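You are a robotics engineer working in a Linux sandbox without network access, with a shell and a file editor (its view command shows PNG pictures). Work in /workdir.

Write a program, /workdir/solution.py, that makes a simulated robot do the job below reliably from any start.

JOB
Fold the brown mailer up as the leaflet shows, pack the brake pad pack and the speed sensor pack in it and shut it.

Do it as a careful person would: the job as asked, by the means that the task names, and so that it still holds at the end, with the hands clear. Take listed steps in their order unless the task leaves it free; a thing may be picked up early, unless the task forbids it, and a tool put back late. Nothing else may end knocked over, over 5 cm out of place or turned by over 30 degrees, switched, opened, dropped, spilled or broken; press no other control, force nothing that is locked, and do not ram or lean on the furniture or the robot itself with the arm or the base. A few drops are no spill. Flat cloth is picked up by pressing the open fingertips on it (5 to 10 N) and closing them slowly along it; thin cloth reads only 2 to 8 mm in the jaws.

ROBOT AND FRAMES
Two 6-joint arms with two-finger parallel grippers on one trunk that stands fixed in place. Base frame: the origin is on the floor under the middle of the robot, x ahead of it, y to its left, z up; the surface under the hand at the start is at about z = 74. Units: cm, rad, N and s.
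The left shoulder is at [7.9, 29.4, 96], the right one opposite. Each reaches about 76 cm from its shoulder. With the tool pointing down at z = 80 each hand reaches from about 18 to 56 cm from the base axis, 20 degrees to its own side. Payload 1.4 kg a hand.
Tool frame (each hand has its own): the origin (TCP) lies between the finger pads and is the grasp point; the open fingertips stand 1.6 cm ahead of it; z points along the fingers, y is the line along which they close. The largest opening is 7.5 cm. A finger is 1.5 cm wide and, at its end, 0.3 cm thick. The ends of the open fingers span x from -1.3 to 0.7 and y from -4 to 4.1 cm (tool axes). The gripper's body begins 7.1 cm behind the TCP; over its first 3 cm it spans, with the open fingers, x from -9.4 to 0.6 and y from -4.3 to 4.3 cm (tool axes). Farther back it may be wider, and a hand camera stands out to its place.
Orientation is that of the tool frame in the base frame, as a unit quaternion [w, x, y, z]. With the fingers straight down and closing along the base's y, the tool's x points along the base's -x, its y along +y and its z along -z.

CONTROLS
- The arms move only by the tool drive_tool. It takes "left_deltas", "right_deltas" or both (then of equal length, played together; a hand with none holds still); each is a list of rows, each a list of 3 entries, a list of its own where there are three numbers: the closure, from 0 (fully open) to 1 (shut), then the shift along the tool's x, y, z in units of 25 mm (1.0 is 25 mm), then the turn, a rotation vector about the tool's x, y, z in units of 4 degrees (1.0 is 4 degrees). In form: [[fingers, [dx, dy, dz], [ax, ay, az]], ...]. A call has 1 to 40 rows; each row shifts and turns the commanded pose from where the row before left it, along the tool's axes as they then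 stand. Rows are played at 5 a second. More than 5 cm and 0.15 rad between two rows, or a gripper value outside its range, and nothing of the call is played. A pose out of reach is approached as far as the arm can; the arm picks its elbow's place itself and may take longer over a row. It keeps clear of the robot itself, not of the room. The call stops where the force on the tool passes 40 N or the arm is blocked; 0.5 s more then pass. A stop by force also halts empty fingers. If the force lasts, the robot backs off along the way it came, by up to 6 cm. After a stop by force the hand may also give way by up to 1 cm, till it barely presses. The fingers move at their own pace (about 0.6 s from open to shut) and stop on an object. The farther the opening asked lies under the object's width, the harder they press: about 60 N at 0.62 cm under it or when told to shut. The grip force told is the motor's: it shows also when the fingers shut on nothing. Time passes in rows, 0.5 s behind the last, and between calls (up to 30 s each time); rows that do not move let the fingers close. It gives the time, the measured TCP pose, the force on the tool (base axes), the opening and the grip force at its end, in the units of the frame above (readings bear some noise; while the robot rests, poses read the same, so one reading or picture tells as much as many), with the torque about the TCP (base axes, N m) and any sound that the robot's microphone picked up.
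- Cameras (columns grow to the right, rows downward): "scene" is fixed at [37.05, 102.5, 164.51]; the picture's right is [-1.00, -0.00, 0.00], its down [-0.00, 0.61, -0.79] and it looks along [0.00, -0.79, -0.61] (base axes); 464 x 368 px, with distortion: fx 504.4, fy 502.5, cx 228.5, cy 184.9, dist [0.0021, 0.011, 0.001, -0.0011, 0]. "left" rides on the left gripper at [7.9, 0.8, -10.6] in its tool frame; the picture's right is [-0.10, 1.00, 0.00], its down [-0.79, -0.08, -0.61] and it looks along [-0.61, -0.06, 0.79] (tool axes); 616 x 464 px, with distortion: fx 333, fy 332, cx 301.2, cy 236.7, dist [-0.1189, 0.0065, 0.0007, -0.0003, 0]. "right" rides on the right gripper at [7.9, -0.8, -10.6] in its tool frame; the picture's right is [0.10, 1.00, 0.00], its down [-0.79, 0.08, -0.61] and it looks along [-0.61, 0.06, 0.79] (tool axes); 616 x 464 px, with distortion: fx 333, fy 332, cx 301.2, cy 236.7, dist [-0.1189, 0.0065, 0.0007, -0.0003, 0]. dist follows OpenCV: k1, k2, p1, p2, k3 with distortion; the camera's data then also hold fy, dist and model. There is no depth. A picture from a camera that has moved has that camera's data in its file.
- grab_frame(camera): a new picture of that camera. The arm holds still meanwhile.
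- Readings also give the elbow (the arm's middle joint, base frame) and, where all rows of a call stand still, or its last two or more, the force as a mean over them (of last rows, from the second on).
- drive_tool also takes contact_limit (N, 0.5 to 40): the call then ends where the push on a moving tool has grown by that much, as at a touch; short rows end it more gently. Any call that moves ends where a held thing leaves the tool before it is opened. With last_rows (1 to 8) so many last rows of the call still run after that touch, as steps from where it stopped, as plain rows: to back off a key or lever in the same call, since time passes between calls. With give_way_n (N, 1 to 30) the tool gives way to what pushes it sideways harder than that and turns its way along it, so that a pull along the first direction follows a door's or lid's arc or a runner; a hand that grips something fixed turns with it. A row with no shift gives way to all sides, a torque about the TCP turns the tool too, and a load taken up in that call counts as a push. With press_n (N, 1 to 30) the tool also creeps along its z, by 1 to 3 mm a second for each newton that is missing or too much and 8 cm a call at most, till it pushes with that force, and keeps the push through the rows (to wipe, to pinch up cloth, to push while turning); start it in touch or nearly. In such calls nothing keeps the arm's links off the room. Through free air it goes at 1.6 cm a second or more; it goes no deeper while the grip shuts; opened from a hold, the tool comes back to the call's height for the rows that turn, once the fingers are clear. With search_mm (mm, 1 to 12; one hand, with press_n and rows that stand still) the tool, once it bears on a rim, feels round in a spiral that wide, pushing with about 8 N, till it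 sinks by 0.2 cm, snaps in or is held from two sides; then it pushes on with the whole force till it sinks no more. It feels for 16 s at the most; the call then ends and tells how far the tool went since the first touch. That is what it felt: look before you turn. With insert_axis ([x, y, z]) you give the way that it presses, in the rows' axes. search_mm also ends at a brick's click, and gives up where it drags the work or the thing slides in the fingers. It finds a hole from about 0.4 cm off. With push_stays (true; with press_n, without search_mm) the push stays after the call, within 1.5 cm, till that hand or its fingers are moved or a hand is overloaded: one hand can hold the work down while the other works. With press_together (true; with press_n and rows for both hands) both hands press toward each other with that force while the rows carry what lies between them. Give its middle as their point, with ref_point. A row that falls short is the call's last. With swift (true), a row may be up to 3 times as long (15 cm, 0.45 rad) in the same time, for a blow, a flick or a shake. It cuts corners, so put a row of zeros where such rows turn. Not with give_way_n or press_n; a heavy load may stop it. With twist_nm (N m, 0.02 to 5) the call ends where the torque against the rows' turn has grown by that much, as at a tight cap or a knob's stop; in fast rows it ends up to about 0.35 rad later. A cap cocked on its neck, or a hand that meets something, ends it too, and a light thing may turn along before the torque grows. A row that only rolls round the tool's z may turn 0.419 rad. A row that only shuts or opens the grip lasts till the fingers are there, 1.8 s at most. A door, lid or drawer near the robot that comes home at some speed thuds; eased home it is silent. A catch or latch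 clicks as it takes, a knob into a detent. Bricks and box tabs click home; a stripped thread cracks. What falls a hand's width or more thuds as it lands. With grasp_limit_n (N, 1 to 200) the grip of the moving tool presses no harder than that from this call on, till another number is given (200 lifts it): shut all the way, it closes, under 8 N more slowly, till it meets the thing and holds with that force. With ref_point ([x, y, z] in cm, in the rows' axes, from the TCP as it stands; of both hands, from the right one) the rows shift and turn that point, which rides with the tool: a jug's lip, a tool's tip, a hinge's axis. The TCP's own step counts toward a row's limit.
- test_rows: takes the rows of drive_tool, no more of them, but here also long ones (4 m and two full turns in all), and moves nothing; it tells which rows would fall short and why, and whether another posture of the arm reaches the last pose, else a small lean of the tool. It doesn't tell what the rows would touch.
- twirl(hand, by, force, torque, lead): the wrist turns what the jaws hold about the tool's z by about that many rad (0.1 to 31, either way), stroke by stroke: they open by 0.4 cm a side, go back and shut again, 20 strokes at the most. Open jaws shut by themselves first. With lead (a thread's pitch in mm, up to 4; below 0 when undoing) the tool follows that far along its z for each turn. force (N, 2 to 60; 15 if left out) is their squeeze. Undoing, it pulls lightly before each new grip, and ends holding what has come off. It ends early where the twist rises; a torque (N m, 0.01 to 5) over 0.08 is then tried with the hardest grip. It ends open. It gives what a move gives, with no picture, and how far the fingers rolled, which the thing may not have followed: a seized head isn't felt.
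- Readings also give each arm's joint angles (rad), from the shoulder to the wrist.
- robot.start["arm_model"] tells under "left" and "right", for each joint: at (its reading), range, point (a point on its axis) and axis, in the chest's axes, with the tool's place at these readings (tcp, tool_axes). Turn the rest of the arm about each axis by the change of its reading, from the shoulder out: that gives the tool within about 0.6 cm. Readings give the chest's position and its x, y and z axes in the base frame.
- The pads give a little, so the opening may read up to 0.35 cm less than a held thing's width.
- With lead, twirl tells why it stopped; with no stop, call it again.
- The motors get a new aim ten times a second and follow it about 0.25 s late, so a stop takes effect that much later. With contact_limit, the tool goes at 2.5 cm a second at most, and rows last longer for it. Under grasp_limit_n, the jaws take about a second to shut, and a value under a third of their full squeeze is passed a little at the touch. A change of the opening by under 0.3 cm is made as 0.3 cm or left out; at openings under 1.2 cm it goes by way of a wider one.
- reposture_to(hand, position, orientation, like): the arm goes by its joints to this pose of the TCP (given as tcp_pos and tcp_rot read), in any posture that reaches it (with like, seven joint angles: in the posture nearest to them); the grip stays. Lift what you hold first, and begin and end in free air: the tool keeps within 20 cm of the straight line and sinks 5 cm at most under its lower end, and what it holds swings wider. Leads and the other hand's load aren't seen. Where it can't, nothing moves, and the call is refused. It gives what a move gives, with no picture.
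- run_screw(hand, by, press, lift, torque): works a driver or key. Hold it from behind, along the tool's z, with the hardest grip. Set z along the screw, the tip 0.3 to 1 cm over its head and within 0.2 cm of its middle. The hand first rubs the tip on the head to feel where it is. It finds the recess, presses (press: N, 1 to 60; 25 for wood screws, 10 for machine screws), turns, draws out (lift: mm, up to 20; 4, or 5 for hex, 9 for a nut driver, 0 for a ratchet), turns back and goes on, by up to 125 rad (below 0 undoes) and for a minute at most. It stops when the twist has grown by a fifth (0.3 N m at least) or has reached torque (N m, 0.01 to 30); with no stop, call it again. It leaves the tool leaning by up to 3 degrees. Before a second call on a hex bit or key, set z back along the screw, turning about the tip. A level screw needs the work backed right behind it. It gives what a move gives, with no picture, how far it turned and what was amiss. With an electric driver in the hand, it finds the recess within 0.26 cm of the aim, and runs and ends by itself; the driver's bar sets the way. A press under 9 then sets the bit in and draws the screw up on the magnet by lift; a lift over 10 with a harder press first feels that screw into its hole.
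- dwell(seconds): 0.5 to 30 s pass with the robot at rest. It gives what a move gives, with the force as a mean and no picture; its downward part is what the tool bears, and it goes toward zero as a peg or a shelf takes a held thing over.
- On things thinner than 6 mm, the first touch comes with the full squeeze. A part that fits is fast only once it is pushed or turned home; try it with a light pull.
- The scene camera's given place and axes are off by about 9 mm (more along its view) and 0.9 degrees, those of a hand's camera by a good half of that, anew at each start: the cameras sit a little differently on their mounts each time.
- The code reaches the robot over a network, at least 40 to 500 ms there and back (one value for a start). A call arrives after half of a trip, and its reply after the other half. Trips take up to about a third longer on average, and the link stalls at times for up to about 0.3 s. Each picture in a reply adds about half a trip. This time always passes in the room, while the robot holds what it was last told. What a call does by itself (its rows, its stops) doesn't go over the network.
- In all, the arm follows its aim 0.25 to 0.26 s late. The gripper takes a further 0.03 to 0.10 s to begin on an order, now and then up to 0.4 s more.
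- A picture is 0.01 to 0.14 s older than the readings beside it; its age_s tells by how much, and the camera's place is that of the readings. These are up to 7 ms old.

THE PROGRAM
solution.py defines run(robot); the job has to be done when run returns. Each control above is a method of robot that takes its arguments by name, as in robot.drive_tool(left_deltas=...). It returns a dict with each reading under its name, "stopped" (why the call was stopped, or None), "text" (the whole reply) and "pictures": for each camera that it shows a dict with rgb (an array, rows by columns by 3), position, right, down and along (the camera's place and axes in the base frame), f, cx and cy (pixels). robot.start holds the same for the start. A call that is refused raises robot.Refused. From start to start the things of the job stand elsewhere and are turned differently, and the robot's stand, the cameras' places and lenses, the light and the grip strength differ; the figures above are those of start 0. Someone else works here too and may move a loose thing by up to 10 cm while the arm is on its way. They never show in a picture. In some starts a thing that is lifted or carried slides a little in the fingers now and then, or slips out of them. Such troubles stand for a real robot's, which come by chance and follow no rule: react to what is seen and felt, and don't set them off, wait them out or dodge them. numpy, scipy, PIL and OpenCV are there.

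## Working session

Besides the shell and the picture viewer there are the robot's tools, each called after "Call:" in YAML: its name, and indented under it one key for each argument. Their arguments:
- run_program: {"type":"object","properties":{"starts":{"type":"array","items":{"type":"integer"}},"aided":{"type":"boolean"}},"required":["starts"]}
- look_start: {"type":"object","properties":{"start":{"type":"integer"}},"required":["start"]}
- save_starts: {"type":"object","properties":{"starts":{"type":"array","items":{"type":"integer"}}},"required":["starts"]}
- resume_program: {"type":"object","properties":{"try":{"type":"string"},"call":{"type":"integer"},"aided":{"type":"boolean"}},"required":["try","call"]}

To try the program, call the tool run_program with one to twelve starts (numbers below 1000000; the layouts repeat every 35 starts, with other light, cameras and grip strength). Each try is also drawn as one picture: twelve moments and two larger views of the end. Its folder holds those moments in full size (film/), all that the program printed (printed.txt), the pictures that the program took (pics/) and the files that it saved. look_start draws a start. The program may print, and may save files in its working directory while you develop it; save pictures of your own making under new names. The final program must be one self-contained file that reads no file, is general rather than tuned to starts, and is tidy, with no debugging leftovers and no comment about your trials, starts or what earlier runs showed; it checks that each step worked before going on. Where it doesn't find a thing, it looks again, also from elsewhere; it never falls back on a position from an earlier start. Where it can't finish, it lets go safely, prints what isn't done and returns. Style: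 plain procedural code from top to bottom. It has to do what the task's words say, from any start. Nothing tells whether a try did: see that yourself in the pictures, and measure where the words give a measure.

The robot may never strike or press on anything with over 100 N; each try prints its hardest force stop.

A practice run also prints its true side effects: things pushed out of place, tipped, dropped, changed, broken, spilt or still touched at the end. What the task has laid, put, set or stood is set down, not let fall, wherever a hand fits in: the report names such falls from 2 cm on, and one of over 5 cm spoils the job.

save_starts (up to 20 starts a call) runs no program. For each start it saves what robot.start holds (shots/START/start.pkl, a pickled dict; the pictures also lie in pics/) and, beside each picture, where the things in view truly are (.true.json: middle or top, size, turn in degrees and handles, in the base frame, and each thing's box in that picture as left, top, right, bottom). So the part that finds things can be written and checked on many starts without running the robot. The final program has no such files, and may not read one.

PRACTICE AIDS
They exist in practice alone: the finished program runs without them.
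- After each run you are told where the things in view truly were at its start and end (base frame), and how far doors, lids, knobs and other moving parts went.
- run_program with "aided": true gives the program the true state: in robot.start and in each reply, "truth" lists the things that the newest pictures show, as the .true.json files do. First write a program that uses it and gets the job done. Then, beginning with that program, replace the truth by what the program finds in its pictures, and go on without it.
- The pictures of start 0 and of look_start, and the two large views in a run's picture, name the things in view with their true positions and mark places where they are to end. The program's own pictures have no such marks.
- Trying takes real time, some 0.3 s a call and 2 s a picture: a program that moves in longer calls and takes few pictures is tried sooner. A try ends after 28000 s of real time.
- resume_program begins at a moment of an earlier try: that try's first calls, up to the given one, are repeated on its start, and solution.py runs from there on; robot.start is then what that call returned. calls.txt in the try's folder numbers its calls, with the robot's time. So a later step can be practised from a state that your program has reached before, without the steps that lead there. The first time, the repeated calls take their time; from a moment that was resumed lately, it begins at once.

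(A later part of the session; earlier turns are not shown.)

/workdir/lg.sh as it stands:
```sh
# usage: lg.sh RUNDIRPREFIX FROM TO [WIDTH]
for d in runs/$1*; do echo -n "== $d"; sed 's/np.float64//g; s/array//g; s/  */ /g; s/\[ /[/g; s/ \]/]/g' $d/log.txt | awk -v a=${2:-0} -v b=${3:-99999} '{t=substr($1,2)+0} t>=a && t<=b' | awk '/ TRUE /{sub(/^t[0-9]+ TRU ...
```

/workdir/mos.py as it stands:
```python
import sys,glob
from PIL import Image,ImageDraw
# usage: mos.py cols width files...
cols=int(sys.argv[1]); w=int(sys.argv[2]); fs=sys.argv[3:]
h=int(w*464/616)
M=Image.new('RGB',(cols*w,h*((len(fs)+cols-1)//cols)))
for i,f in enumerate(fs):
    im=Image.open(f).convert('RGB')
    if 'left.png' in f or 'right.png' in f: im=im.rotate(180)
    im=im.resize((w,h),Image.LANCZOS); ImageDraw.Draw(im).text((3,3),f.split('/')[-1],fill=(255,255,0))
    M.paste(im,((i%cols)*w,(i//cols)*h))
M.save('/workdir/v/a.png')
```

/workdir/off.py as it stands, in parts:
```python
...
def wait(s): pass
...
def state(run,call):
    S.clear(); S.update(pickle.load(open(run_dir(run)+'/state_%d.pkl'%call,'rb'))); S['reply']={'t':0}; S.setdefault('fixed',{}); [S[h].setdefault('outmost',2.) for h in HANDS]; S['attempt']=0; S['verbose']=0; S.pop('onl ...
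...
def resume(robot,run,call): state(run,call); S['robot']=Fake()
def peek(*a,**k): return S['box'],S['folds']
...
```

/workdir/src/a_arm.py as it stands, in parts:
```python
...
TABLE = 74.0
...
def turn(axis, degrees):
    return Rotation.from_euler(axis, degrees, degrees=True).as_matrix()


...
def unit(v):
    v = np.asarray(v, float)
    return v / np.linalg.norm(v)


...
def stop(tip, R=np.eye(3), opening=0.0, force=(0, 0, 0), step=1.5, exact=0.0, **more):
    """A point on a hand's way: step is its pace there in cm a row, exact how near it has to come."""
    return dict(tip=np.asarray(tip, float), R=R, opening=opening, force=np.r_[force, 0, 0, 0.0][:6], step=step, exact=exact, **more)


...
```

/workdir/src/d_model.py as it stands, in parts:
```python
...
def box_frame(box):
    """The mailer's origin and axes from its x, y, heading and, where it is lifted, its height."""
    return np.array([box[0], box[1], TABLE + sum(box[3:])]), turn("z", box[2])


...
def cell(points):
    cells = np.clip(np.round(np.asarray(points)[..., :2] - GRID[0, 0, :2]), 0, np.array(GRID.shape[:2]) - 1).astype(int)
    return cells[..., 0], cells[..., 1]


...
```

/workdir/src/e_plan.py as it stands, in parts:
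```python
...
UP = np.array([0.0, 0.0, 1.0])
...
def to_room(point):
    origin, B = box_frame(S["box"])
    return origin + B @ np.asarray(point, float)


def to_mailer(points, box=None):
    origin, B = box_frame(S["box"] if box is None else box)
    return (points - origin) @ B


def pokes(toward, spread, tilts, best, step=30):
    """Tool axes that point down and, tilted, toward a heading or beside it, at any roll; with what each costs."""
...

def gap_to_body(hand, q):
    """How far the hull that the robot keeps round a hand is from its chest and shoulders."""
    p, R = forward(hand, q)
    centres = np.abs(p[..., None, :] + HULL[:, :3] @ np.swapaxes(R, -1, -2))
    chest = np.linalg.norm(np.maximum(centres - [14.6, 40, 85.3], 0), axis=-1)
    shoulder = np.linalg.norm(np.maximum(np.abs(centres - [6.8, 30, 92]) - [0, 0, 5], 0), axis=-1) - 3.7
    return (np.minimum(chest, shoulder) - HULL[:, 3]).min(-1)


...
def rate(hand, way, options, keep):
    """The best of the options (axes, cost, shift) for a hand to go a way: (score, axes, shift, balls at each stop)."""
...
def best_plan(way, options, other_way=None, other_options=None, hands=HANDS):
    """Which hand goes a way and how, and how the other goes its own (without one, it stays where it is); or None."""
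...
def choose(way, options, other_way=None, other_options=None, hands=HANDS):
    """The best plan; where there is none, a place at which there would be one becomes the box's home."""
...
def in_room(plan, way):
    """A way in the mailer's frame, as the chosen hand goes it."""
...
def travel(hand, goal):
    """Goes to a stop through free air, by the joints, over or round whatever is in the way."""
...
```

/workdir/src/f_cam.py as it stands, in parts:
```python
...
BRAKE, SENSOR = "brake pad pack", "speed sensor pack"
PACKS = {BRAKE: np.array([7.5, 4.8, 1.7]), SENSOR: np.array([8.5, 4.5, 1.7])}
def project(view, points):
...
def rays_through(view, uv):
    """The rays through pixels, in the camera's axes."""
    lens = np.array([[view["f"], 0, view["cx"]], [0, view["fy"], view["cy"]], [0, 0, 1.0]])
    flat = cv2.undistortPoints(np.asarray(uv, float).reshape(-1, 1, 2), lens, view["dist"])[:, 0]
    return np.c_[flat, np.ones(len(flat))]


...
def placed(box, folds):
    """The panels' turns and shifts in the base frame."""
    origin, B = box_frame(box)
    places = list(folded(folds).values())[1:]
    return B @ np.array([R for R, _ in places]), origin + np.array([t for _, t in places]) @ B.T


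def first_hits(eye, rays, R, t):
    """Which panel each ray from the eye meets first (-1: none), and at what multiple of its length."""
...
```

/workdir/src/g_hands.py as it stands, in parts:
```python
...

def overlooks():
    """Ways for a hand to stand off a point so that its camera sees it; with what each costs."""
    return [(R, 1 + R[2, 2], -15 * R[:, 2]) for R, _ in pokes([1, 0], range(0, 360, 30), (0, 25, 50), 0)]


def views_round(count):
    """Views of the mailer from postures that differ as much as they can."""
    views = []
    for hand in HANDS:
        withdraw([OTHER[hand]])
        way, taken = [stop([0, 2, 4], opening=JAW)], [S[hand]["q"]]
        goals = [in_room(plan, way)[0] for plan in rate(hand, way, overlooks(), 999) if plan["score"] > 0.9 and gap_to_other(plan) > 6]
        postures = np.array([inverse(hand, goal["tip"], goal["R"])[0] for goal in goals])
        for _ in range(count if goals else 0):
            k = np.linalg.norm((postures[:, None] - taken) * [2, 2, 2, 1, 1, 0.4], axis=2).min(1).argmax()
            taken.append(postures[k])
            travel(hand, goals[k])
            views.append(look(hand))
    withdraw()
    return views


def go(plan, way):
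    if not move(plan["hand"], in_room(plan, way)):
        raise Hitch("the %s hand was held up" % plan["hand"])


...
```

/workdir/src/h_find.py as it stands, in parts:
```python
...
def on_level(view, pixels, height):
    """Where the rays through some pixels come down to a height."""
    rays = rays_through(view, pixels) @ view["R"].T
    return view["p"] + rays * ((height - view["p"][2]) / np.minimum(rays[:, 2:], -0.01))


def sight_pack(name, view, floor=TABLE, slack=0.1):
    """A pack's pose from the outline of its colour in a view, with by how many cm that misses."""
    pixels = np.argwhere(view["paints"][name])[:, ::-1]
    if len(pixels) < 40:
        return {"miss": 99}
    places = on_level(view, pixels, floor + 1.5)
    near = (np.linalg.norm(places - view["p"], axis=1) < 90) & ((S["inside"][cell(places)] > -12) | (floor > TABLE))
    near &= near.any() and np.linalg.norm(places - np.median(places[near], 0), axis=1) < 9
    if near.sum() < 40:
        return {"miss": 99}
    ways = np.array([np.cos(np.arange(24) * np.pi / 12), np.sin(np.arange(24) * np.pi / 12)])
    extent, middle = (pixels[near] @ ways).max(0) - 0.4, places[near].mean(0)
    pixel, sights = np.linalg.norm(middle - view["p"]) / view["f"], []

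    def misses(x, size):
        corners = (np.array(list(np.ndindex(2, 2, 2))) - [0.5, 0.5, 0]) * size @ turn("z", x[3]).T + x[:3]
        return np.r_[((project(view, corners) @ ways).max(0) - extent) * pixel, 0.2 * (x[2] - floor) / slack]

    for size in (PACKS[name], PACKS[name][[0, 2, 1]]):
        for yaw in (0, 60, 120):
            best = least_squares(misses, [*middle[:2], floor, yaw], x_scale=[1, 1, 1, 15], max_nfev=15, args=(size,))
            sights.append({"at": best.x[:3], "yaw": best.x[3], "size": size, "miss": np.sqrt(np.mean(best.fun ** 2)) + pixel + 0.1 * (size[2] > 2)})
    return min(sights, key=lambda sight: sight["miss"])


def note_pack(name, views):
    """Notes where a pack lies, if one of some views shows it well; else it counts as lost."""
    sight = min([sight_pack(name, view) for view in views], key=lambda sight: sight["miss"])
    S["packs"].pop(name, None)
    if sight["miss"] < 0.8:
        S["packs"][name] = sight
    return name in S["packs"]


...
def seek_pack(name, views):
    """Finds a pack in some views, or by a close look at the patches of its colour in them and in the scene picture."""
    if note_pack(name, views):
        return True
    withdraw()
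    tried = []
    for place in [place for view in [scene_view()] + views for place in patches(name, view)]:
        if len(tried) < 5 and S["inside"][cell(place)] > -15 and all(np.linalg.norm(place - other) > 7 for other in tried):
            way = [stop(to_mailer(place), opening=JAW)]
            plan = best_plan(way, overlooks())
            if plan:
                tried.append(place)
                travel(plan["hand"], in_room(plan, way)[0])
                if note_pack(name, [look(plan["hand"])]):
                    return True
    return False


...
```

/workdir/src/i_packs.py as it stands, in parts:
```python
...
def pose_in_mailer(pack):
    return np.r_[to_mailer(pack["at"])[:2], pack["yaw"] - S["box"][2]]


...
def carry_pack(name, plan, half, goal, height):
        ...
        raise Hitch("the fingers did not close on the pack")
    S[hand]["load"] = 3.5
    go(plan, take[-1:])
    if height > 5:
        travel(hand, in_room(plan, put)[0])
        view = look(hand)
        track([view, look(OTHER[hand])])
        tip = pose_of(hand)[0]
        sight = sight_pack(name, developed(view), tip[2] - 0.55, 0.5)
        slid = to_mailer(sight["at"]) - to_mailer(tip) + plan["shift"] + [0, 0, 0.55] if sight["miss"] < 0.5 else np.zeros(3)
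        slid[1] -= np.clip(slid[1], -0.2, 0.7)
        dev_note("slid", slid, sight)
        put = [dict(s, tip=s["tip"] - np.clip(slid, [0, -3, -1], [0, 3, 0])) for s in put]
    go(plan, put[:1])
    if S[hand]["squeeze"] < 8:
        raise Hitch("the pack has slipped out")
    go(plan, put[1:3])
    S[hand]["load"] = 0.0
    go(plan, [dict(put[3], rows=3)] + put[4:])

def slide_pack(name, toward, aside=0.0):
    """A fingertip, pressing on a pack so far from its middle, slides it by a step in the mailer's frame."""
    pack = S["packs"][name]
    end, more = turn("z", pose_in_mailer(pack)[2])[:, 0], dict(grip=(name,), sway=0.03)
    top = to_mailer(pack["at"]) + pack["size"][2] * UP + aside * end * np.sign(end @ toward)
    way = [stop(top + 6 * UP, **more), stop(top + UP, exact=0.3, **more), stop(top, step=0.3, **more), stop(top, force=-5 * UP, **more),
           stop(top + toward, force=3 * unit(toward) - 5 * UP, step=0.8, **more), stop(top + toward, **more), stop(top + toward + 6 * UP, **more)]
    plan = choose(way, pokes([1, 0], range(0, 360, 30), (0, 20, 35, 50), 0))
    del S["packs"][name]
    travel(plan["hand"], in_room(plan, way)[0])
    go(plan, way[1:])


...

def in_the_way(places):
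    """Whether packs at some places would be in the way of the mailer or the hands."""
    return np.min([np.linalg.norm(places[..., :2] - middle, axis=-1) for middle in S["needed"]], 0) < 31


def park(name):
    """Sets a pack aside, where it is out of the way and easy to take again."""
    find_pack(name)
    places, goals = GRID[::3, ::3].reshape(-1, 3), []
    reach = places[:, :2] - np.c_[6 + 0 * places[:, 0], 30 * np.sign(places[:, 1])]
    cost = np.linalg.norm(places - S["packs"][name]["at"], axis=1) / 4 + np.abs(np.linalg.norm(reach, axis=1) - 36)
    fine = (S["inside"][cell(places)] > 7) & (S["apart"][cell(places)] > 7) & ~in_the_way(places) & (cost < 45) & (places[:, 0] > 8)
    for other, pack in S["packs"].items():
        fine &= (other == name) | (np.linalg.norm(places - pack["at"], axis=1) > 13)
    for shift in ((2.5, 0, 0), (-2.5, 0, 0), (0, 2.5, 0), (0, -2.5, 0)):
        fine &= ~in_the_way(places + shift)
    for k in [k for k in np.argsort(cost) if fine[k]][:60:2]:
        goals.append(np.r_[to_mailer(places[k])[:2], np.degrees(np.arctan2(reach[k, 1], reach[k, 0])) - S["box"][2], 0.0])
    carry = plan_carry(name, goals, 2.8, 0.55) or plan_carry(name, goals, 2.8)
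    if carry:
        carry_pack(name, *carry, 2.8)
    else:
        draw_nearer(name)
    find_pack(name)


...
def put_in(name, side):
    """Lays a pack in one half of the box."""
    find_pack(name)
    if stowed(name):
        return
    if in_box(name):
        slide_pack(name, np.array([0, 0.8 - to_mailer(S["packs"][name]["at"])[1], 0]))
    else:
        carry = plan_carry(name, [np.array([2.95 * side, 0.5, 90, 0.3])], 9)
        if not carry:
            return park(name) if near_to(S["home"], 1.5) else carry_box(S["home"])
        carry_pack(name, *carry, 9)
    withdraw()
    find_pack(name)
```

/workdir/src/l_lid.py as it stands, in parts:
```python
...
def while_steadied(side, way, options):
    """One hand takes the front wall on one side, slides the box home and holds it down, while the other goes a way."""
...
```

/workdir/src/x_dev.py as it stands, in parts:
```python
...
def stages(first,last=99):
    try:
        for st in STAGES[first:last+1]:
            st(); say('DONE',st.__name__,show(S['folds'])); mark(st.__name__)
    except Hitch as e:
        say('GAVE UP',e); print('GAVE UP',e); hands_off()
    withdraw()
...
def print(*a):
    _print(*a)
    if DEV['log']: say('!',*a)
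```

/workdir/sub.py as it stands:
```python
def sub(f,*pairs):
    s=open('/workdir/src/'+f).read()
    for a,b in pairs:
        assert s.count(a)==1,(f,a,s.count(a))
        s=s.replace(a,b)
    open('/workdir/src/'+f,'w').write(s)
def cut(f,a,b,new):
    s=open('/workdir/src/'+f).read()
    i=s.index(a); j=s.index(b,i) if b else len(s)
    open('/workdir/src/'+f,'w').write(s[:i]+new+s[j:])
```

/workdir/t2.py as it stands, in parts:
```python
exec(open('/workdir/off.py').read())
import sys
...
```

```bash
cd /workdir; cp -r src old/src_136; python3 - <<'EOF'
exec(open('/workdir/sub.py').read())
cut('h_find.py','def sight_pack','def note_pack','''def sight_pack(name, view, floor=TABLE, held=False):
    """A pack's pose from the outline of its colour in a view, with by how many cm that misses. One that is held may hang askew."""
    pixels = np.argwhere(view["paints"][name])[:, ::-1]
    if len(pixels) < 40:
        return {"miss": 99}
    places = on_level(view, pixels, floor + 1.5)
    near = (np.linalg.norm(places - view["p"], axis=1) < 90) & ((S["inside"][cell(places)] > -12) | held)
    near &= near.any() and np.linalg.norm(places - np.median(places[near], 0), axis=1) < 9
    if near.sum() < 40:
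        return {"miss": 99}
    ways, pixels = np.array([np.cos(np.arange(24) * np.pi / 12), np.sin(np.arange(24) * np.pi / 12)]), pixels[near]
    extent, middle = (pixels @ ways).max(0) - 0.4, places[near].mean(0)
    pixel, sights = np.linalg.norm(middle - view["p"]) / view["f"], []
    # Where a wall of the mailer ends the outline, the pack may go on behind it.
    rays = rays_through(view, pixels[(pixels @ ways).argmax(0)] + ways.T * 0.6 / pixel) @ view["R"].T
    cut = np.abs(view["p"][2] + rays[:, 2] * first_hits(view["p"], rays, *placed(S["box"], S["folds"]))[1] - floor - 6) < 2

    def misses(x, size):
        corners = (np.array(list(np.ndindex(2, 2, 2))) - [0.5, 0.5, 0]) * size @ turn("yz", x[[4, 3]]).T + x[:3]
        beyond = ((project(view, corners) @ ways).max(0) - extent) * pixel
        return np.r_[np.where(cut & (beyond > 0), 0.15, 1) * beyond, (x[2] - floor) * (0.4 if held else 2), x[4] * (0.005 if held else 1)]

    for size in (PACKS[name], PACKS[name][[0, 2, 1]]):
        for yaw in (0, 60, 120):
            best = least_squares(misses, [*middle[:2], floor, yaw, 0], x_scale=[1, 1, 1, 15, 15], max_nfev=15, args=(size,))
            sights.append({"at": best.x[:3], "yaw": best.x[3], "size": size, "miss": np.sqrt(np.mean(best.fun ** 2)) + pixel + 0.1 * (size[2] > 2)})
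    return min(sights, key=lambda sight: sight["miss"])


''')
sub('i_packs.py',('tip[2] - 0.55, 0.5)','tip[2] - 0.55, True)'))
EOF
cat > t3.py <<'EOF'
import glob,sys,re
def load(d):
    g={}
    exec(compile(''.join(open(f).read() for f in sorted(glob.glob(d+'/[a-w]_*.py'))+[d+'/x_dev.py']),'all','exec'),g); return g
G=[load('/workdir/old/src_136'),load('/workdir/src')]
import pickle,numpy as np
np.set_printoptions(precision=1,suppress=True,linewidth=200)
for run in sorted(glob.glob('runs/13[3-6]_*')+glob.glob('runs/12[5-9]_*')+glob.glob('runs/13[01]_*')):
    try: L=open(run+'/log.txt').read().split('\n')
    except: continue
    calls=[]
    for i,l in enumerate(L):
        if ' slid ' in l:
            m=re.search(r'obs(\d+)',L[i-1]); calls.append((int(m[1]),True))
            for l2 in L[i+1:i+8]:
                m=re.search(r'obs(\d+)',l2)
                if m: calls.append((int(m[1]),False)); break
    for c,held in calls:
        d=pickle.load(open(run+'/obs_%04d.pkl'%c,'rb')); out=[]
        T={t['name']:t for r in d['raws'] for t in r['truth'] or []}
        if 'brown mailer' not in T: continue
        for g in G:
            S=g['S']; S.clear(); S.update(pickle.loads(pickle.dumps(d['S']))); S['reply']={'t':0}; S['robot']=None
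            S['inside']=S['apart']=np.full(g['GRID'].shape[:2],99.)
            views=[g['cook'](r) for r in d['raws']]; g['_track'](views); views=[g['developed'](v) for v in views]
            tb=np.r_[T['brown mailer']['centre'][:2],T['brown mailer']['yaw']]
            res=[]
            for name in g['PACKS']:
                if name not in T: continue
                tp=g['to_mailer'](np.array(T[name]['centre']),tb)
                if held and tp[2]>5:
                    tip=g['pose_of'](views[0]['hand'])[0]
                    s=g['sight_pack'](name,views[0],tip[2]-.55,True if g is G[1] else .5)
                elif not held and abs(tp[0])<9 and abs(tp[1])<6:
                    s=min([g['sight_pack'](name,v) for v in views],key=lambda s:s['miss'])
                else: continue
                if s['miss']<9: res.append('%s %s m%.2f t%s'%(name[:2],g['to_mailer'](s['at'])+[0,0,.85]-tp,s['miss'],T[name].get('tilt')))
            out.append(' '.join(res))
        print(run[5:],c,'HELD' if held else 'box ',' || '.join(out))
EOF
python3 t3.py 2>&1 | tail -90
```

```text
125_start14 537 HELD br [-0.   0.2 -0.1] m0.06 t0 || br [-0.   0.1 -0.1] m0.05 t0
125_start14 551 box  br [-0.8  0.2 -0.4] m0.48 t0 || br [ 0.  -0.1 -0.3] m0.24 t0
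125_start14 566 HELD sp [-0.1  0.4 -0.2] m0.08 t0 || sp [-0.1  0.2 -0.1] m0.07 t0
125_start14 580 box  br [-0.4  0.2 -0.3] m0.34 t0 sp [ 0.7 -0.1 -0.4] m0.46 t0 || br [ 0.2 -0.3 -0.2] m0.23 t0 sp [ 0.3  0.1 -0.3] m0.30 t0
125_start15 529 HELD br [ 0.   0.3 -0.1] m0.07 t0 || br [ 0.   0.1 -0. ] m0.06 t0
125_start15 544 box  br [-0.8  0.2 -0.4] m0.48 t0 || br [-0.  -0.1 -0.3] m0.30 t0
125_start15 578 HELD sp [-0.1  0.6 -0.3] m0.09 t1 || sp [-0.1  0.3 -0.1] m0.06 t1
125_start15 591 box  br [-0.2  0.  -0.4] m0.36 t0 sp [-0.4  0.2 -0.5] m0.50 t0 || br [ 0.2 -0.2 -0.3] m0.28 t0 sp [-0.4  0.2 -0.5] m0.50 t0
125_start16 479 HELD br [-0.1  0.2 -0. ] m0.06 t1 || br [-0.   0.1  0. ] m0.05 t1
125_start16 490 box  br [-0.9  0.2 -0.5] m0.55 t0 || br [-0.3 -0.1 -0.3] m0.27 t0
125_start16 504 HELD sp [-0.1  0.7 -0.2] m0.11 t3 || sp [-0.1  0.3 -0. ] m0.06 t3
125_start16 515 box  br [ 1.1  0.  -0.4] m0.42 t0 sp [ 0.8 -0.1 -0.5] m0.59 t0 || br [ 0.5 -0.1 -0.3] m0.25 t0 sp [ 0.3  0.1 -0.3] m0.30 t0
125_start17 464 HELD br [-0.1  0.6 -0.3] m0.15 t5 || br [-0.1  0.  -0.1] m0.06 t5
125_start17 479 box  br [-0.9  0.1 -0.4] m0.50 t0 || br [-0.1 -0.2 -0.3] m0.26 t0
125_start17 501 HELD sp [-0.2  1.3 -0.6] m0.25 t9 || sp [-0.1  0.  -0.1] m0.07 t9
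125_start17 515 box  br [-0.8  0.3 -0.4] m0.41 t0 sp [ 0.7 -0.2 -0.5] m0.51 t0 || br [ 0.3 -0.3 -0.3] m0.25 t0 sp [ 0.   0.1 -0.3] m0.29 t0
125_start18 429 HELD br [ 0.   0.1 -0.1] m0.05 t1 || br [ 0.   0.1 -0.1] m0.05 t1
125_start18 441 box  br [ 0.8 -0.  -0.5] m0.55 t0 || br [-0.2 -0.1 -0.3] m0.26 t0
125_start18 455 HELD sp [-0.1  0.6 -0.3] m0.09 t0 || sp [-0.1  0.3 -0.2] m0.05 t0
125_start18 467 box  br [ 1.1 -0.1 -0.4] m0.38 t0 sp [ 0.8 -0.  -0.5] m0.54 t0 || br [ 0.6 -0.2 -0.3] m0.21 t0 sp [ 0.2  0.2 -0.3] m0.34 t0
125_start19 475 HELD br [-0.1  0.6 -0.2] m0.13 t3 || br [-0.2  0.1 -0. ] m0.05 t3
125_start19 488 box  br [-0.9  0.2 -0.5] m0.55 t0 || br [-0.2 -0.2 -0.3] m0.27 t0
125_start19 502 HELD sp [-0.1  0.5 -0.3] m0.07 t0 || sp [-0.1  0.2 -0.2] m0.05 t0
125_start19 515 box  br [-1.1  0.3 -0.5] m0.58 t0 sp [ 0.6 -0.  -0.4] m0.46 t0 || br [ 0.1 -0.  -0.3] m0.28 t0 sp [ 0.2  0.2 -0.3] m0.29 t0
125_start2 449 HELD br [-0.   0.3 -0. ] m0.08 t0 || br [-0.1  0.1 -0. ] m0.05 t0
125_start2 465 box  br [ 0.4  0.1 -0.4] m0.42 t0 || br [-0.2 -0.  -0.3] m0.22 t0
125_start2 478 HELD sp [-0.2  0.8 -0.2] m0.13 t4 || sp [-0.1  0.3 -0. ] m0.07 t4
125_start2 491 box  br [-0.5  0.3 -0.4] m0.38 t0 sp [ 0.5 -0.  -0.4] m0.46 t0 || br [ 0.1 -0.1 -0.3] m0.22 t0 sp [ 0.1  0.3 -0.3] m0.32 t0
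136_start20 497 HELD br [-0.1  0.1 -0. ] m0.08 t1 || br [-0.1  0.  -0. ] m0.07 t1
136_start20 509 box  br [-0.9  0.3 -0.4] m0.53 t0 || br [-0.3 -0.1 -0.3] m0.26 t0
136_start20 525 HELD sp [-0.2  0.5 -0.3] m0.09 t0 || sp [-0.1  0.3 -0.2] m0.06 t0
136_start20 537 box  br [-0.3  0.1 -0.3] m0.26 t0 sp [ 0.8  0.1 -0.5] m0.57 t0 || br [ 0.3 -0.2 -0.2] m0.23 t0 sp [ 0.2  0.1 -0.3] m0.33 t0
136_start21 463 HELD br [-0.   0.1 -0.1] m0.06 t0 || br [-0.1  0.  -0. ] m0.05 t0
136_start21 475 box  br [-1.1  0.3 -0.5] m0.54 t0 || br [-0.2 -0.  -0.3] m0.27 t0
136_start21 497 HELD sp [-0.1  0.4 -0.2] m0.09 t0 || sp [-0.1  0.2 -0.1] m0.05 t0
136_start21 511 box  br [ 1.2  0.  -0.4] m0.37 t0 sp [ 0.7 -0.  -0.5] m0.57 t0 || br [ 0.7 -0.1 -0.3] m0.22 t0 sp [-0.3  0.4 -0.5] m0.55 t0
136_start22 564 HELD br [-0.1  0.1  0. ] m0.07 t1 || br [-0.1  0.1  0. ] m0.06 t1
136_start22 579 box  br [-0.4  0.3 -0.4] m0.40 t0 || br [-0.1 -0.1 -0.3] m0.34 t0
136_start22 647 HELD sp [-0.1  0.3 -0.2] m0.10 t3 || sp [-0.1  0.1 -0.1] m0.04 t3
136_start22 657 box  br [-0.2  0.3 -0.4] m0.35 t0 sp [-0.3  0.4 -0.5] m0.45 t0 || br [ 0.6 -0.1 -0.3] m0.30 t0 sp [-0.3  0.4 -0.5] m0.44 t0
136_start23 481 HELD br [ 0.1  0.1 -0.2] m0.07 t1 || br [ 0.2  0.  -0.1] m0.06 t1
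136_start23 491 box  br [-0.4  0.2 -0.4] m0.44 t0 || br [-0.2 -0.2 -0.3] m0.30 t0
136_start23 526 HELD sp [-0.1  0.6 -0.3] m0.08 t0 || sp [-0.1  0.3 -0.2] m0.06 t0
136_start23 539 box  br [-0.5  0.2 -0.4] m0.44 t0 sp [-0.5  0.2 -0.5] m0.50 t0 || br [ 0.4 -0.1 -0.3] m0.26 t0 sp [-0.3  0.2 -0.4] m0.45 t0
136_start25 454 HELD br [ 0.1  0.2 -0. ] m0.06 t1 || br [ 0.1  0.1 -0. ] m0.05 t1
136_start25 470 box  br [-0.9  0.2 -0.4] m0.52 t0 || br [-0.3 -0.2 -0.3] m0.29 t0
136_start25 484 HELD sp [-0.7  4.1 -3. ] m0.43 t14 || sp [-0.1 -0.5 -0.2] m0.17 t14
136_start25 497 box  br [-0.7  0.3 -0.4] m0.49 t0 sp [ 0.7 -0.1 -0.5] m0.56 t0 || br [ 0.2 -0.3 -0.3] m0.26 t0 sp [-0.2 -0.  -0.3] m0.38 t0
```

```bash
cd /workdir; sh lg.sh 136_start27 0 400 200 | head -70; sh lg.sh 136_start22 0 2000 170 | grep -E "pack|!|STOP" | head -50
```

```text
== runs/136_start27
t21 obs18 llrrrrrr 0.94 [47. -27.2 139.6] err[1.3 -0.3 -0.1] 
t21 pack brake (([54.7, -5.4, 73.8]), 13, (1.7), (0.44)) ([52.7, -5.6, 74.8], -168.0)
t21 pack speed LOST ([14.5, -46.7, 74.8], -48.0)
t34 pack speed LOST ([14.5, -46.7, 74.8], -48.0)
t74 obs57 llrrrrrrllllllllrrrrrrrr 0.95 [47.2 -27.5 139.5] err[1.5 -0.6 -0.2] 
t74 pack brake (([55. , -5.5, 73.9]), 12, (1.7), (0.4)) ([52.7, -5.6, 74.8], -168.0)
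t74 pack speed LOST ([14.5, -46.7, 74.8], -48.0)
t80 miss l 1.48 [13. -14. -31. 9. -11. 14.] [-7. 21. 108. 73. -59. 63.]
t87 pack speed LOST ([14.5, -46.7, 74.8], -48.0)
t87 GAVE UP could not find the mailer and both packs
t87 ! GAVE UP could not find the mailer and both packs => end [45.6 -26.8 139.7] 
t23 pack brake (([76. , -11.3, 73.7]), 80, (1.7), (0.55)) ([75.1, -11.9, 74.8], -99.0)
t23 pack speed (([21.7, -44. , 73.8]), -8, (1.7), (0.37)) ([21.6, -43.8, 74.8], -8.0)
t46 pack brake (([65.6, -14.8, 74.]), 83, (1.7), (0.09)) ([65.2, -14.4, 74.8], -98.0)
t65 pack brake (([66.8, -14.2, 74.]), 81, (1.7), (0.12)) ([65.2, -14.4, 74.8], -98.0)
t85 pack brake (([55.3, -17.8, 73.9]), 83, (1.7), (0.2)) ([54.9, -17.2, 74.8], -99.0)
t93 pack brake (([54.7, -17.5, 73.9]), 82, (1.7), (0.12)) ([54.9, -17.2, 74.8], -99.0)
t115 pack brake (([28. , -60.1, 73.9]), 127, (1.7), (0.16)) ([27.6, -59.9, 74.8], -53.0)
t360 STOP row 10 (left hand): the arm was blocked (hand on something outside) 
t363 STOP row 9 (left hand): the arm was blocked (hand on something outside) 
t366 STOP row 9 (left hand): the arm was blocked (hand on something outside) 
t397 ! raise the front and back walls: the front wall's edge does not come up
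t696 ! fold the back ear: the hands find no room for this
t941 STOP row 5 (right hand): the held thing left the tool 
t1047 STOP row 3 (left hand): the held thing left the tool 
t1101 pack brake (([28.1, -60.2, 73.9]), 128, (1.7), (0.14)) ([27.6, -59.9, 74.8], -53.0)
t1140 pack brake (([47.7, -6.5, 73.9]), 4, (1.7), (0.37)) ([47.5, -7.0, 75.1], 2.0)
t1148 pack speed (([18.6, -46.1, 73.8]), 154, (1.7), (0.28)) ([18.5, -46.2, 74.8], -27.0)
t1148 ! pack the speed sensor pack: the pack has moved
t1163 pack speed (([18.6, -46.3, 73.9]), 154, (1.7), (0.18)) ([18.5, -46.2, 74.8], -27.0)
t1182 pack speed (([19.3, -51.3, 73.8]), 122, (1.7), (0.2)) ([19.1, -50.9, 74.8], -59.0)
t1190 pack speed (([19.2, -51.3, 73.9]), 122, (1.7), (0.17)) ([19.1, -50.9, 74.8], -59.0)
t1208 pack speed (([25.3, -60.5, 73.9]), 123, (1.7), (0.19)) ([24.9, -60.1, 74.8], -58.0)
t1218 pack speed (([25.6, -60.7, 73.9]), 124, (1.7), (0.19)) ([24.9, -60.1, 74.8], -58.0)
t1253 pack speed (([48.1, -12.6, 73.8]), 2, (1.7), (0.43)) ([47.9, -12.9, 75.1], 1.0)
t1253 DONE pack_both front=89 back=90 fe+=90 be+=90 outer+=90 top+=82 inner+=98 fe-=90 be-=90 outer-=90 top-=82 inner-=98 M657
t1423 ! fold a wing: the hands find no room for this
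t1632 STOP row 4 (right hand): the held thing left the tool 
t1640 STOP row 1 (right hand): the held thing left the tool 
```

```bash
cd /workdir; python3 mos.py 3 464 shots/27/pics/*scene.png shots/26/pics/*scene.png shots/22/pics/*scene.png shots/13/pics/*scene.png shots/25/pics/*scene.png shots/20/pics/*scene.png; sed -n 1,115p src/k_fold.py
```

```text
# ---------------------------------------------------------------- the front and the back wall

LIMIT = 118.0
FRONT_GRIP = [0, -7.8, MID]


def front_lift_way():
    """One pad presses against the front wall's edge and takes it up, about the back crease."""
    inward, gape = np.array([0, 1.0, 0]), 3.2
    edge, across = np.array([0, -11.37, 0]), inward * np.cos(0.2) + UP * np.sin(0.2)
    pad, more = edge + gape / 2 * across, dict(opening=gape, grip=ALL, under=("back", "base"), folds=FLAT)
    way = [stop(pad - 0.9 * inward + 3 * UP, **more), stop(pad - 0.6 * inward + 0.7 * UP, exact=0.12, **more),
           stop(pad - 0.6 * inward, step=0.3, **more), stop(pad - 0.6 * inward, force=-6 * UP, pause=0.2, **more),
           stop(pad, force=6 * inward - 4 * UP, step=0.2, pause=0.5, **more), stop(pad, force=12 * inward - 3 * UP, pause=0.5, **more)]
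    for angle, push, lift in ((4, 12, 0.5), (8, 12, 1), (13, 12, 1.6), (20, 12, 2), (30, 12, 2), (41, 12, 2), (52, 12, 2),
                              (40, 6, 1), (28, 0, 0)):
        more["folds"], force = dict(FLAT, base=angle, back=angle, front=4.3 * lift), turn("x", -angle) @ [0, push, lift]
        way.append(stop(on_panel("front", edge, more["folds"]) + pad - edge, force=force, step=0.4 + angle / 80, **more))
        if push == 12:
            way[-1].update(pause=0.2, near=2.0)
    way.append(stop(way[-1]["tip"] - 2 * inward + UP, **more))
    return way, straddles(across, range(-30, 31, 10))


def on_front(base, back, front, down=0.0, ahead=0.0, inward=0.0):
    """The stop of a hand that grips the front wall; it pushes down, round the back crease, and toward that crease."""
    return riding("front", FRONT_GRIP, {"base": base, "back": back, "front": front}, force=turn("x", -base) @ [0, inward, ahead] - down * UP,
                  grip=ALL, under=("back", "base"), step=1.2)


def walls_way(raised):
    """The raised front wall is gripped, swung over the back crease and back, and then folded over its own."""
    R, folds = turn("x", -max(35, raised)), {"base": raised, "back": raised, "front": 0.0}
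    middle = on_panel("front", [0, -9.6, MID], dict(FLAT, **folds))
    more = dict(opening=5.0, under=("back", "base"), folds=folds)
    reach = [stop(middle - 4 * R[:, 1], R, **more), stop(middle + 1.8 * R[:, 1], R, exact=0.15, grip=ALL, **more)]
    reach.append(dict(reach[-1], opening=0.0, rows=4, exact=0, pause=0.2))
    held = [on_front(a, a, f, 0, 1.5 + a / 40, 3 + a / 8) for a, f in ((20, 15), (40, 5), (60, 0), (76, 0)) if a > raised - 8]
    held = [dict(s, step=0.8) for s in held + [on_front(88, 88, 0, 15, 4.5)]]
    swing = [on_front(a, a, f, 15, push) for a, f, push in ((97, 5, 2), (108, 8, -1), (LIMIT, 8, -4))]
    swing += [on_front(100, 100, 0, 8), on_front(82, 82, 0, 4), on_front(66, 66, 0, 2), on_front(45, 66, 5), on_front(22, 66, 20),
              on_front(0, 66, 45, 4)] + [on_front(0, 66, a, 6) for a in (70, 95, LIMIT)]
    swing[2]["pause"] = swing[-1]["pause"] = 1.5
    return reach + held, swing + [on_front(0, 66, 92, 4), on_front(0, 66, 68)]


def plan_walls():
    """The plans for the swing, with the hand that holds the back wall down, and for the first lift; or None."""
    (lift, straddling), (held, swing) = front_lift_way(), walls_way(max(S["folds"]["base"], 18))
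    plan = best_plan(held + swing, shifted(grips([0, 1], range(-40, 41, 10)), [(x, 0, 0, abs(x) / 30) for x in (-3, 0, 3)]),
                     holding_way(held), holds([(x, y, 0, abs(abs(x) - 3) / 30) for x in (-5, -3, 3, 5) for y in (8.4, 9.2)]))
    first = plan and best_plan(lift, shifted(straddling, [(plan["other"]["shift"][0], 0, 0, 0)]), holding_way(lift),
                               [(plan["other"]["axes"], 0, plan["other"]["shift"])], hands=[plan["hand"]])
    return first and (plan, first)


def raise_walls():
    plans = plan_walls()
    if not plans:
        return carry_box(S["first"]) if S["folds"]["base"] > 25 else drag_blank(S["first"])
    plan, first = plans
    dev_plan(plan)
    hand, lift = plan["hand"], front_lift_way()[0]
    press(plan["other"], 20)
    for _ in range(4):
        if S["folds"]["base"] <= 9:
            approach(first, lift[0])
            if not move(hand, in_room(first, lift[1:])):
                let_go(hand, 3.3)
            S["folds"].update(base=18, back=18)
        travel(hand, in_room(plan, walls_way(S["folds"]["base"])[0])[0])
        if observe({("base", "back"): range(0, 61, 3)}, 0.5) and S["folds"]["base"] > 9:
            break
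    else:
        raise Hitch("the front wall's edge does not come up")
    held, swing = walls_way(S["folds"]["base"])
    go(plan, held)
    S["folds"].update(held[-1]["folds"])
    let_go(OTHER[hand])
    withdraw([OTHER[hand]])
    S["folds"].update(swing[-1]["folds"])
    go(plan, swing)
    let_go(hand, 4)


def over_front(front, height, **more):
    return riding("front", [0, FRONT_GRIP[1] - height, MID], {"front": front}, grip=("front",), **more)


def gripping_front(height=0.0):
    front = S["folds"]["front"]
    return [over_front(front, height + 6, opening=4), over_front(front, height, opening=4, exact=0.15), over_front(front, height, rows=4, pause=0.2)]


def carry_box(goal):
    """Takes the front wall and slides the mailer toward a pose, as far as one grip allows."""
    release()
    front, options = S["folds"]["front"], shifted(grips([0, 1], range(-40, 41, 10)), [(x, 0, 0, abs(x) / 30) for x in (-4, 0, 4)])
    for share in (1, 0.7, 0.5, 0.3):
        poses = passage(share * change_to(goal), 7)
        way = [over_front(front, 0.3, box=pose) for pose in poses[1:]] + [over_front(front, 0, box=poses[-1], exact=0.15)]
        way += [over_front(front, 0, box=poses[-1], opening=4, pause=0.2), over_front(front, 6, box=poses[-1], opening=4)]
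        plan = best_plan(gripping_front() + way, options)
        if plan and plan["score"] > 0.3:
            break
    if not plan:
        raise Hitch("no hand reaches the front wall")
    dev_plan(plan)
    follow(plan, gripping_front())
    S["box"] = poses[-1]
    go(plan, way)
```

View /workdir/v/a.png

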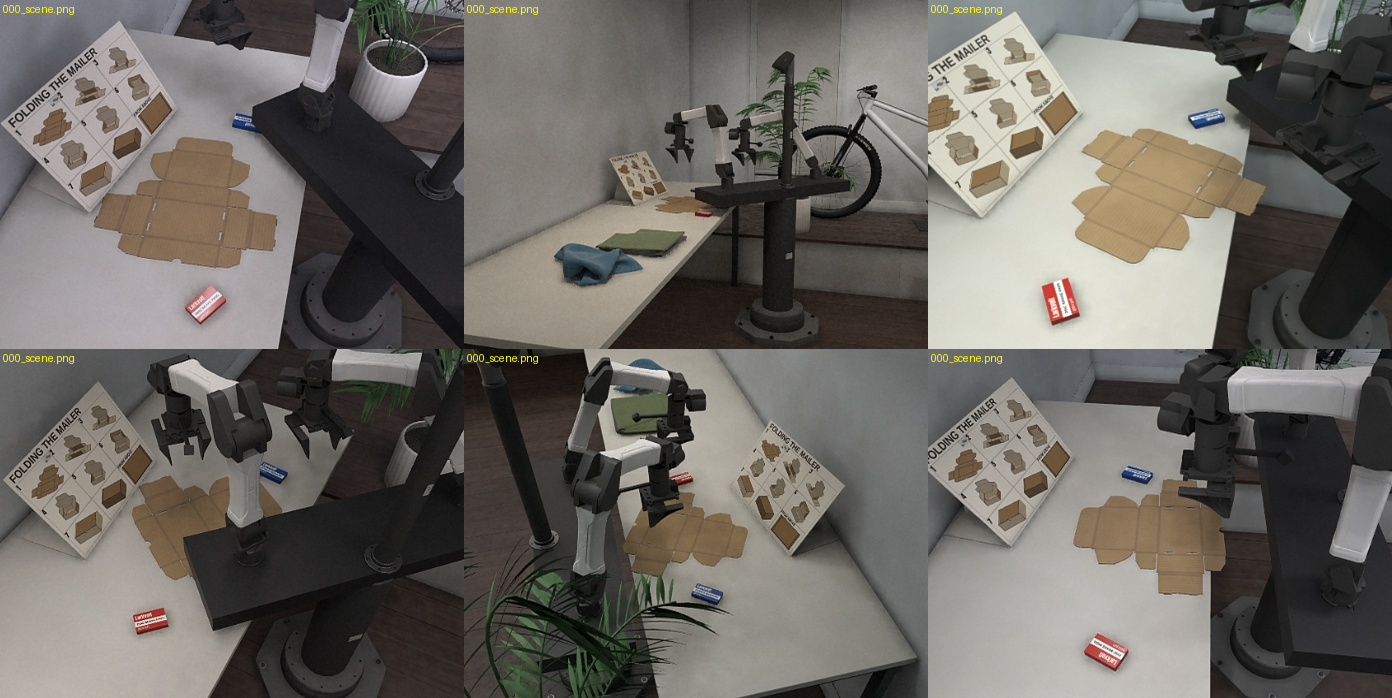

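```bash
cd /workdir; python3 - <<'EOF'
exec(open('/workdir/sub.py').read())
sub('i_packs.py',('np.clip(slid[1], -0.2, 0.7)','np.clip(slid[1], -0.3, 0.4)'))
cut('i_packs.py','def slide_pack','def in_the_way','''def sliding_way(name, toward, aside=0.0):
    """A fingertip, pressing on a pack so far from its middle, slides it by a step in the mailer's frame; the way and its options."""
    pack = S["packs"][name]
    end, more = turn("z", pose_in_mailer(pack)[2])[:, 0], dict(grip=(name,), sway=0.03)
    top = to_mailer(pack["at"]) + pack["size"][2] * UP + aside * end * np.sign(end @ toward)
    way = [stop(top + 6 * UP, **more), stop(top + UP, exact=0.3, **more), stop(top, step=0.3, **more), stop(top, force=-5 * UP, **more),
           stop(top + toward, force=3 * unit(toward) - 5 * UP, step=0.8, **more), stop(top + toward, **more), stop(top + toward + 6 * UP, **more)]
    return way, pokes([1, 0], range(0, 360, 30), (0, 20, 35, 50), 0)


def from_shoulder(places):
    """The level lines to some places from the nearer shoulder."""
    return places[:, :2] - np.c_[6 + 0 * places[:, 0], 30 * np.sign(places[:, 1])]


def draw_nearer(name):
    """Slides a pack that no hand can take toward where one can."""
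    at = S["packs"][name]["at"]
    places = at + 11 * turn("z", np.arange(0, 360, 15)[:, None])[..., 0]
    room = np.min([S["inside"][cell(places)], S["apart"][cell(places)], gap_to_chest(places)], 0)
    cost = np.abs(np.linalg.norm(from_shoulder(places), axis=1) - 34) + 2 * np.maximum(10 - room, 0)
    way, options = sliding_way(name, (places[cost.argmin()] - at) @ box_frame(S["box"])[1], 1.5)
    plan = choose(way, options)
    del S["packs"][name]
    travel(plan["hand"], in_room(plan, way)[0])
    go(plan, way[1:])


''')
sub('i_packs.py',('''    reach = places[:, :2] - np.c_[6 + 0 * places[:, 0], 30 * np.sign(places[:, 1])]
''','''    reach = from_shoulder(places)
'''),('''        slide_pack(name, np.array([0, 0.8 - to_mailer(S["packs"][name]["at"])[1], 0]))
''','''        x, y, _ = to_mailer(S["packs"][name]["at"])
        way, options = sliding_way(name, np.array([0, 0.6 - y, 0]))
        del S["packs"][name]
        while_steadied(-np.sign(x), way, options)
'''))
sub('e_plan.py',('''def gap_to_body(hand, q):''','''def gap_to_chest(points):
    return np.linalg.norm(np.maximum(np.abs(points) - [14.6, 40, 85.3], 0), axis=-1)


def gap_to_body(hand, q):'''),('''    chest = np.linalg.norm(np.maximum(centres - [14.6, 40, 85.3], 0), axis=-1)
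''',''),('np.minimum(chest, shoulder)','np.minimum(gap_to_chest(centres), shoulder)'))
sub('g_hands.py',('''def overlooks():
    """Ways for a hand to stand off a point so that its camera sees it; with what each costs."""
    return [(R, 1 + R[2, 2], -15 * R[:, 2]) for R, _ in pokes([1, 0], range(0, 360, 30), (0, 25, 50), 0)]
''','''def overlooks(point):
    """Ways for a hand to stand off a point so that its camera sees it past the chest; with what each costs."""
    return [(R, 1 + R[2, 2] + max(1 - gap_to_chest(to_room(point + R @ [4, 0, -13])) / 9, 0), -15 * R[:, 2])
            for R, _ in pokes([1, 0], range(0, 360, 30), (0, 25, 50), 0)]
'''),('rate(hand, way, overlooks(), 999)','rate(hand, way, overlooks(way[0]["tip"]), 999)'))
sub('h_find.py',('best_plan(way, overlooks())','best_plan(way, overlooks(way[0]["tip"]))'))
EOF
cat > exp.py <<'EOF'
def run(robot):
    resume(robot,'136_start25',497); stages(4); wait(10); peek('end',('left','right'))
EOF
cat > t.py <<'EOF'
exec(open('/workdir/off.py').read())
state('136_start25',497); print(S['packs'],S['home'])
name=SENSOR
S['packs'][name]=dict(at=to_room([2.3,-1.3,0.1]),yaw=S['box'][2]+90,size=PACKS[name]); S['true']=copy.deepcopy(S['packs'])
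put_in(name,1)
EOF
python3 t.py
```

```text
{} [ 41.   0. -90.]
 why left each [84, 38, 25, 25, 23, 23, 56] cum [84, 33, 20, 20, 9, 9, 7] other 17
 why right each [95, 38, 24, 24, 25, 25, 67] cum [95, 35, 21, 21, 10, 10, 8] other 22Traceback (most recent call last):
  File "/workdir/t.py", line 5, in <module>
    put_in(name,1)
    ~~~~~~^^^^^^^^
  File "all", line 1493, in put_in
  File "all", line 1931, in while_steadied
  File "<string>", line 49, in choose
  File "all", line 631, in choose
Hitch: the hands find no room for this
```

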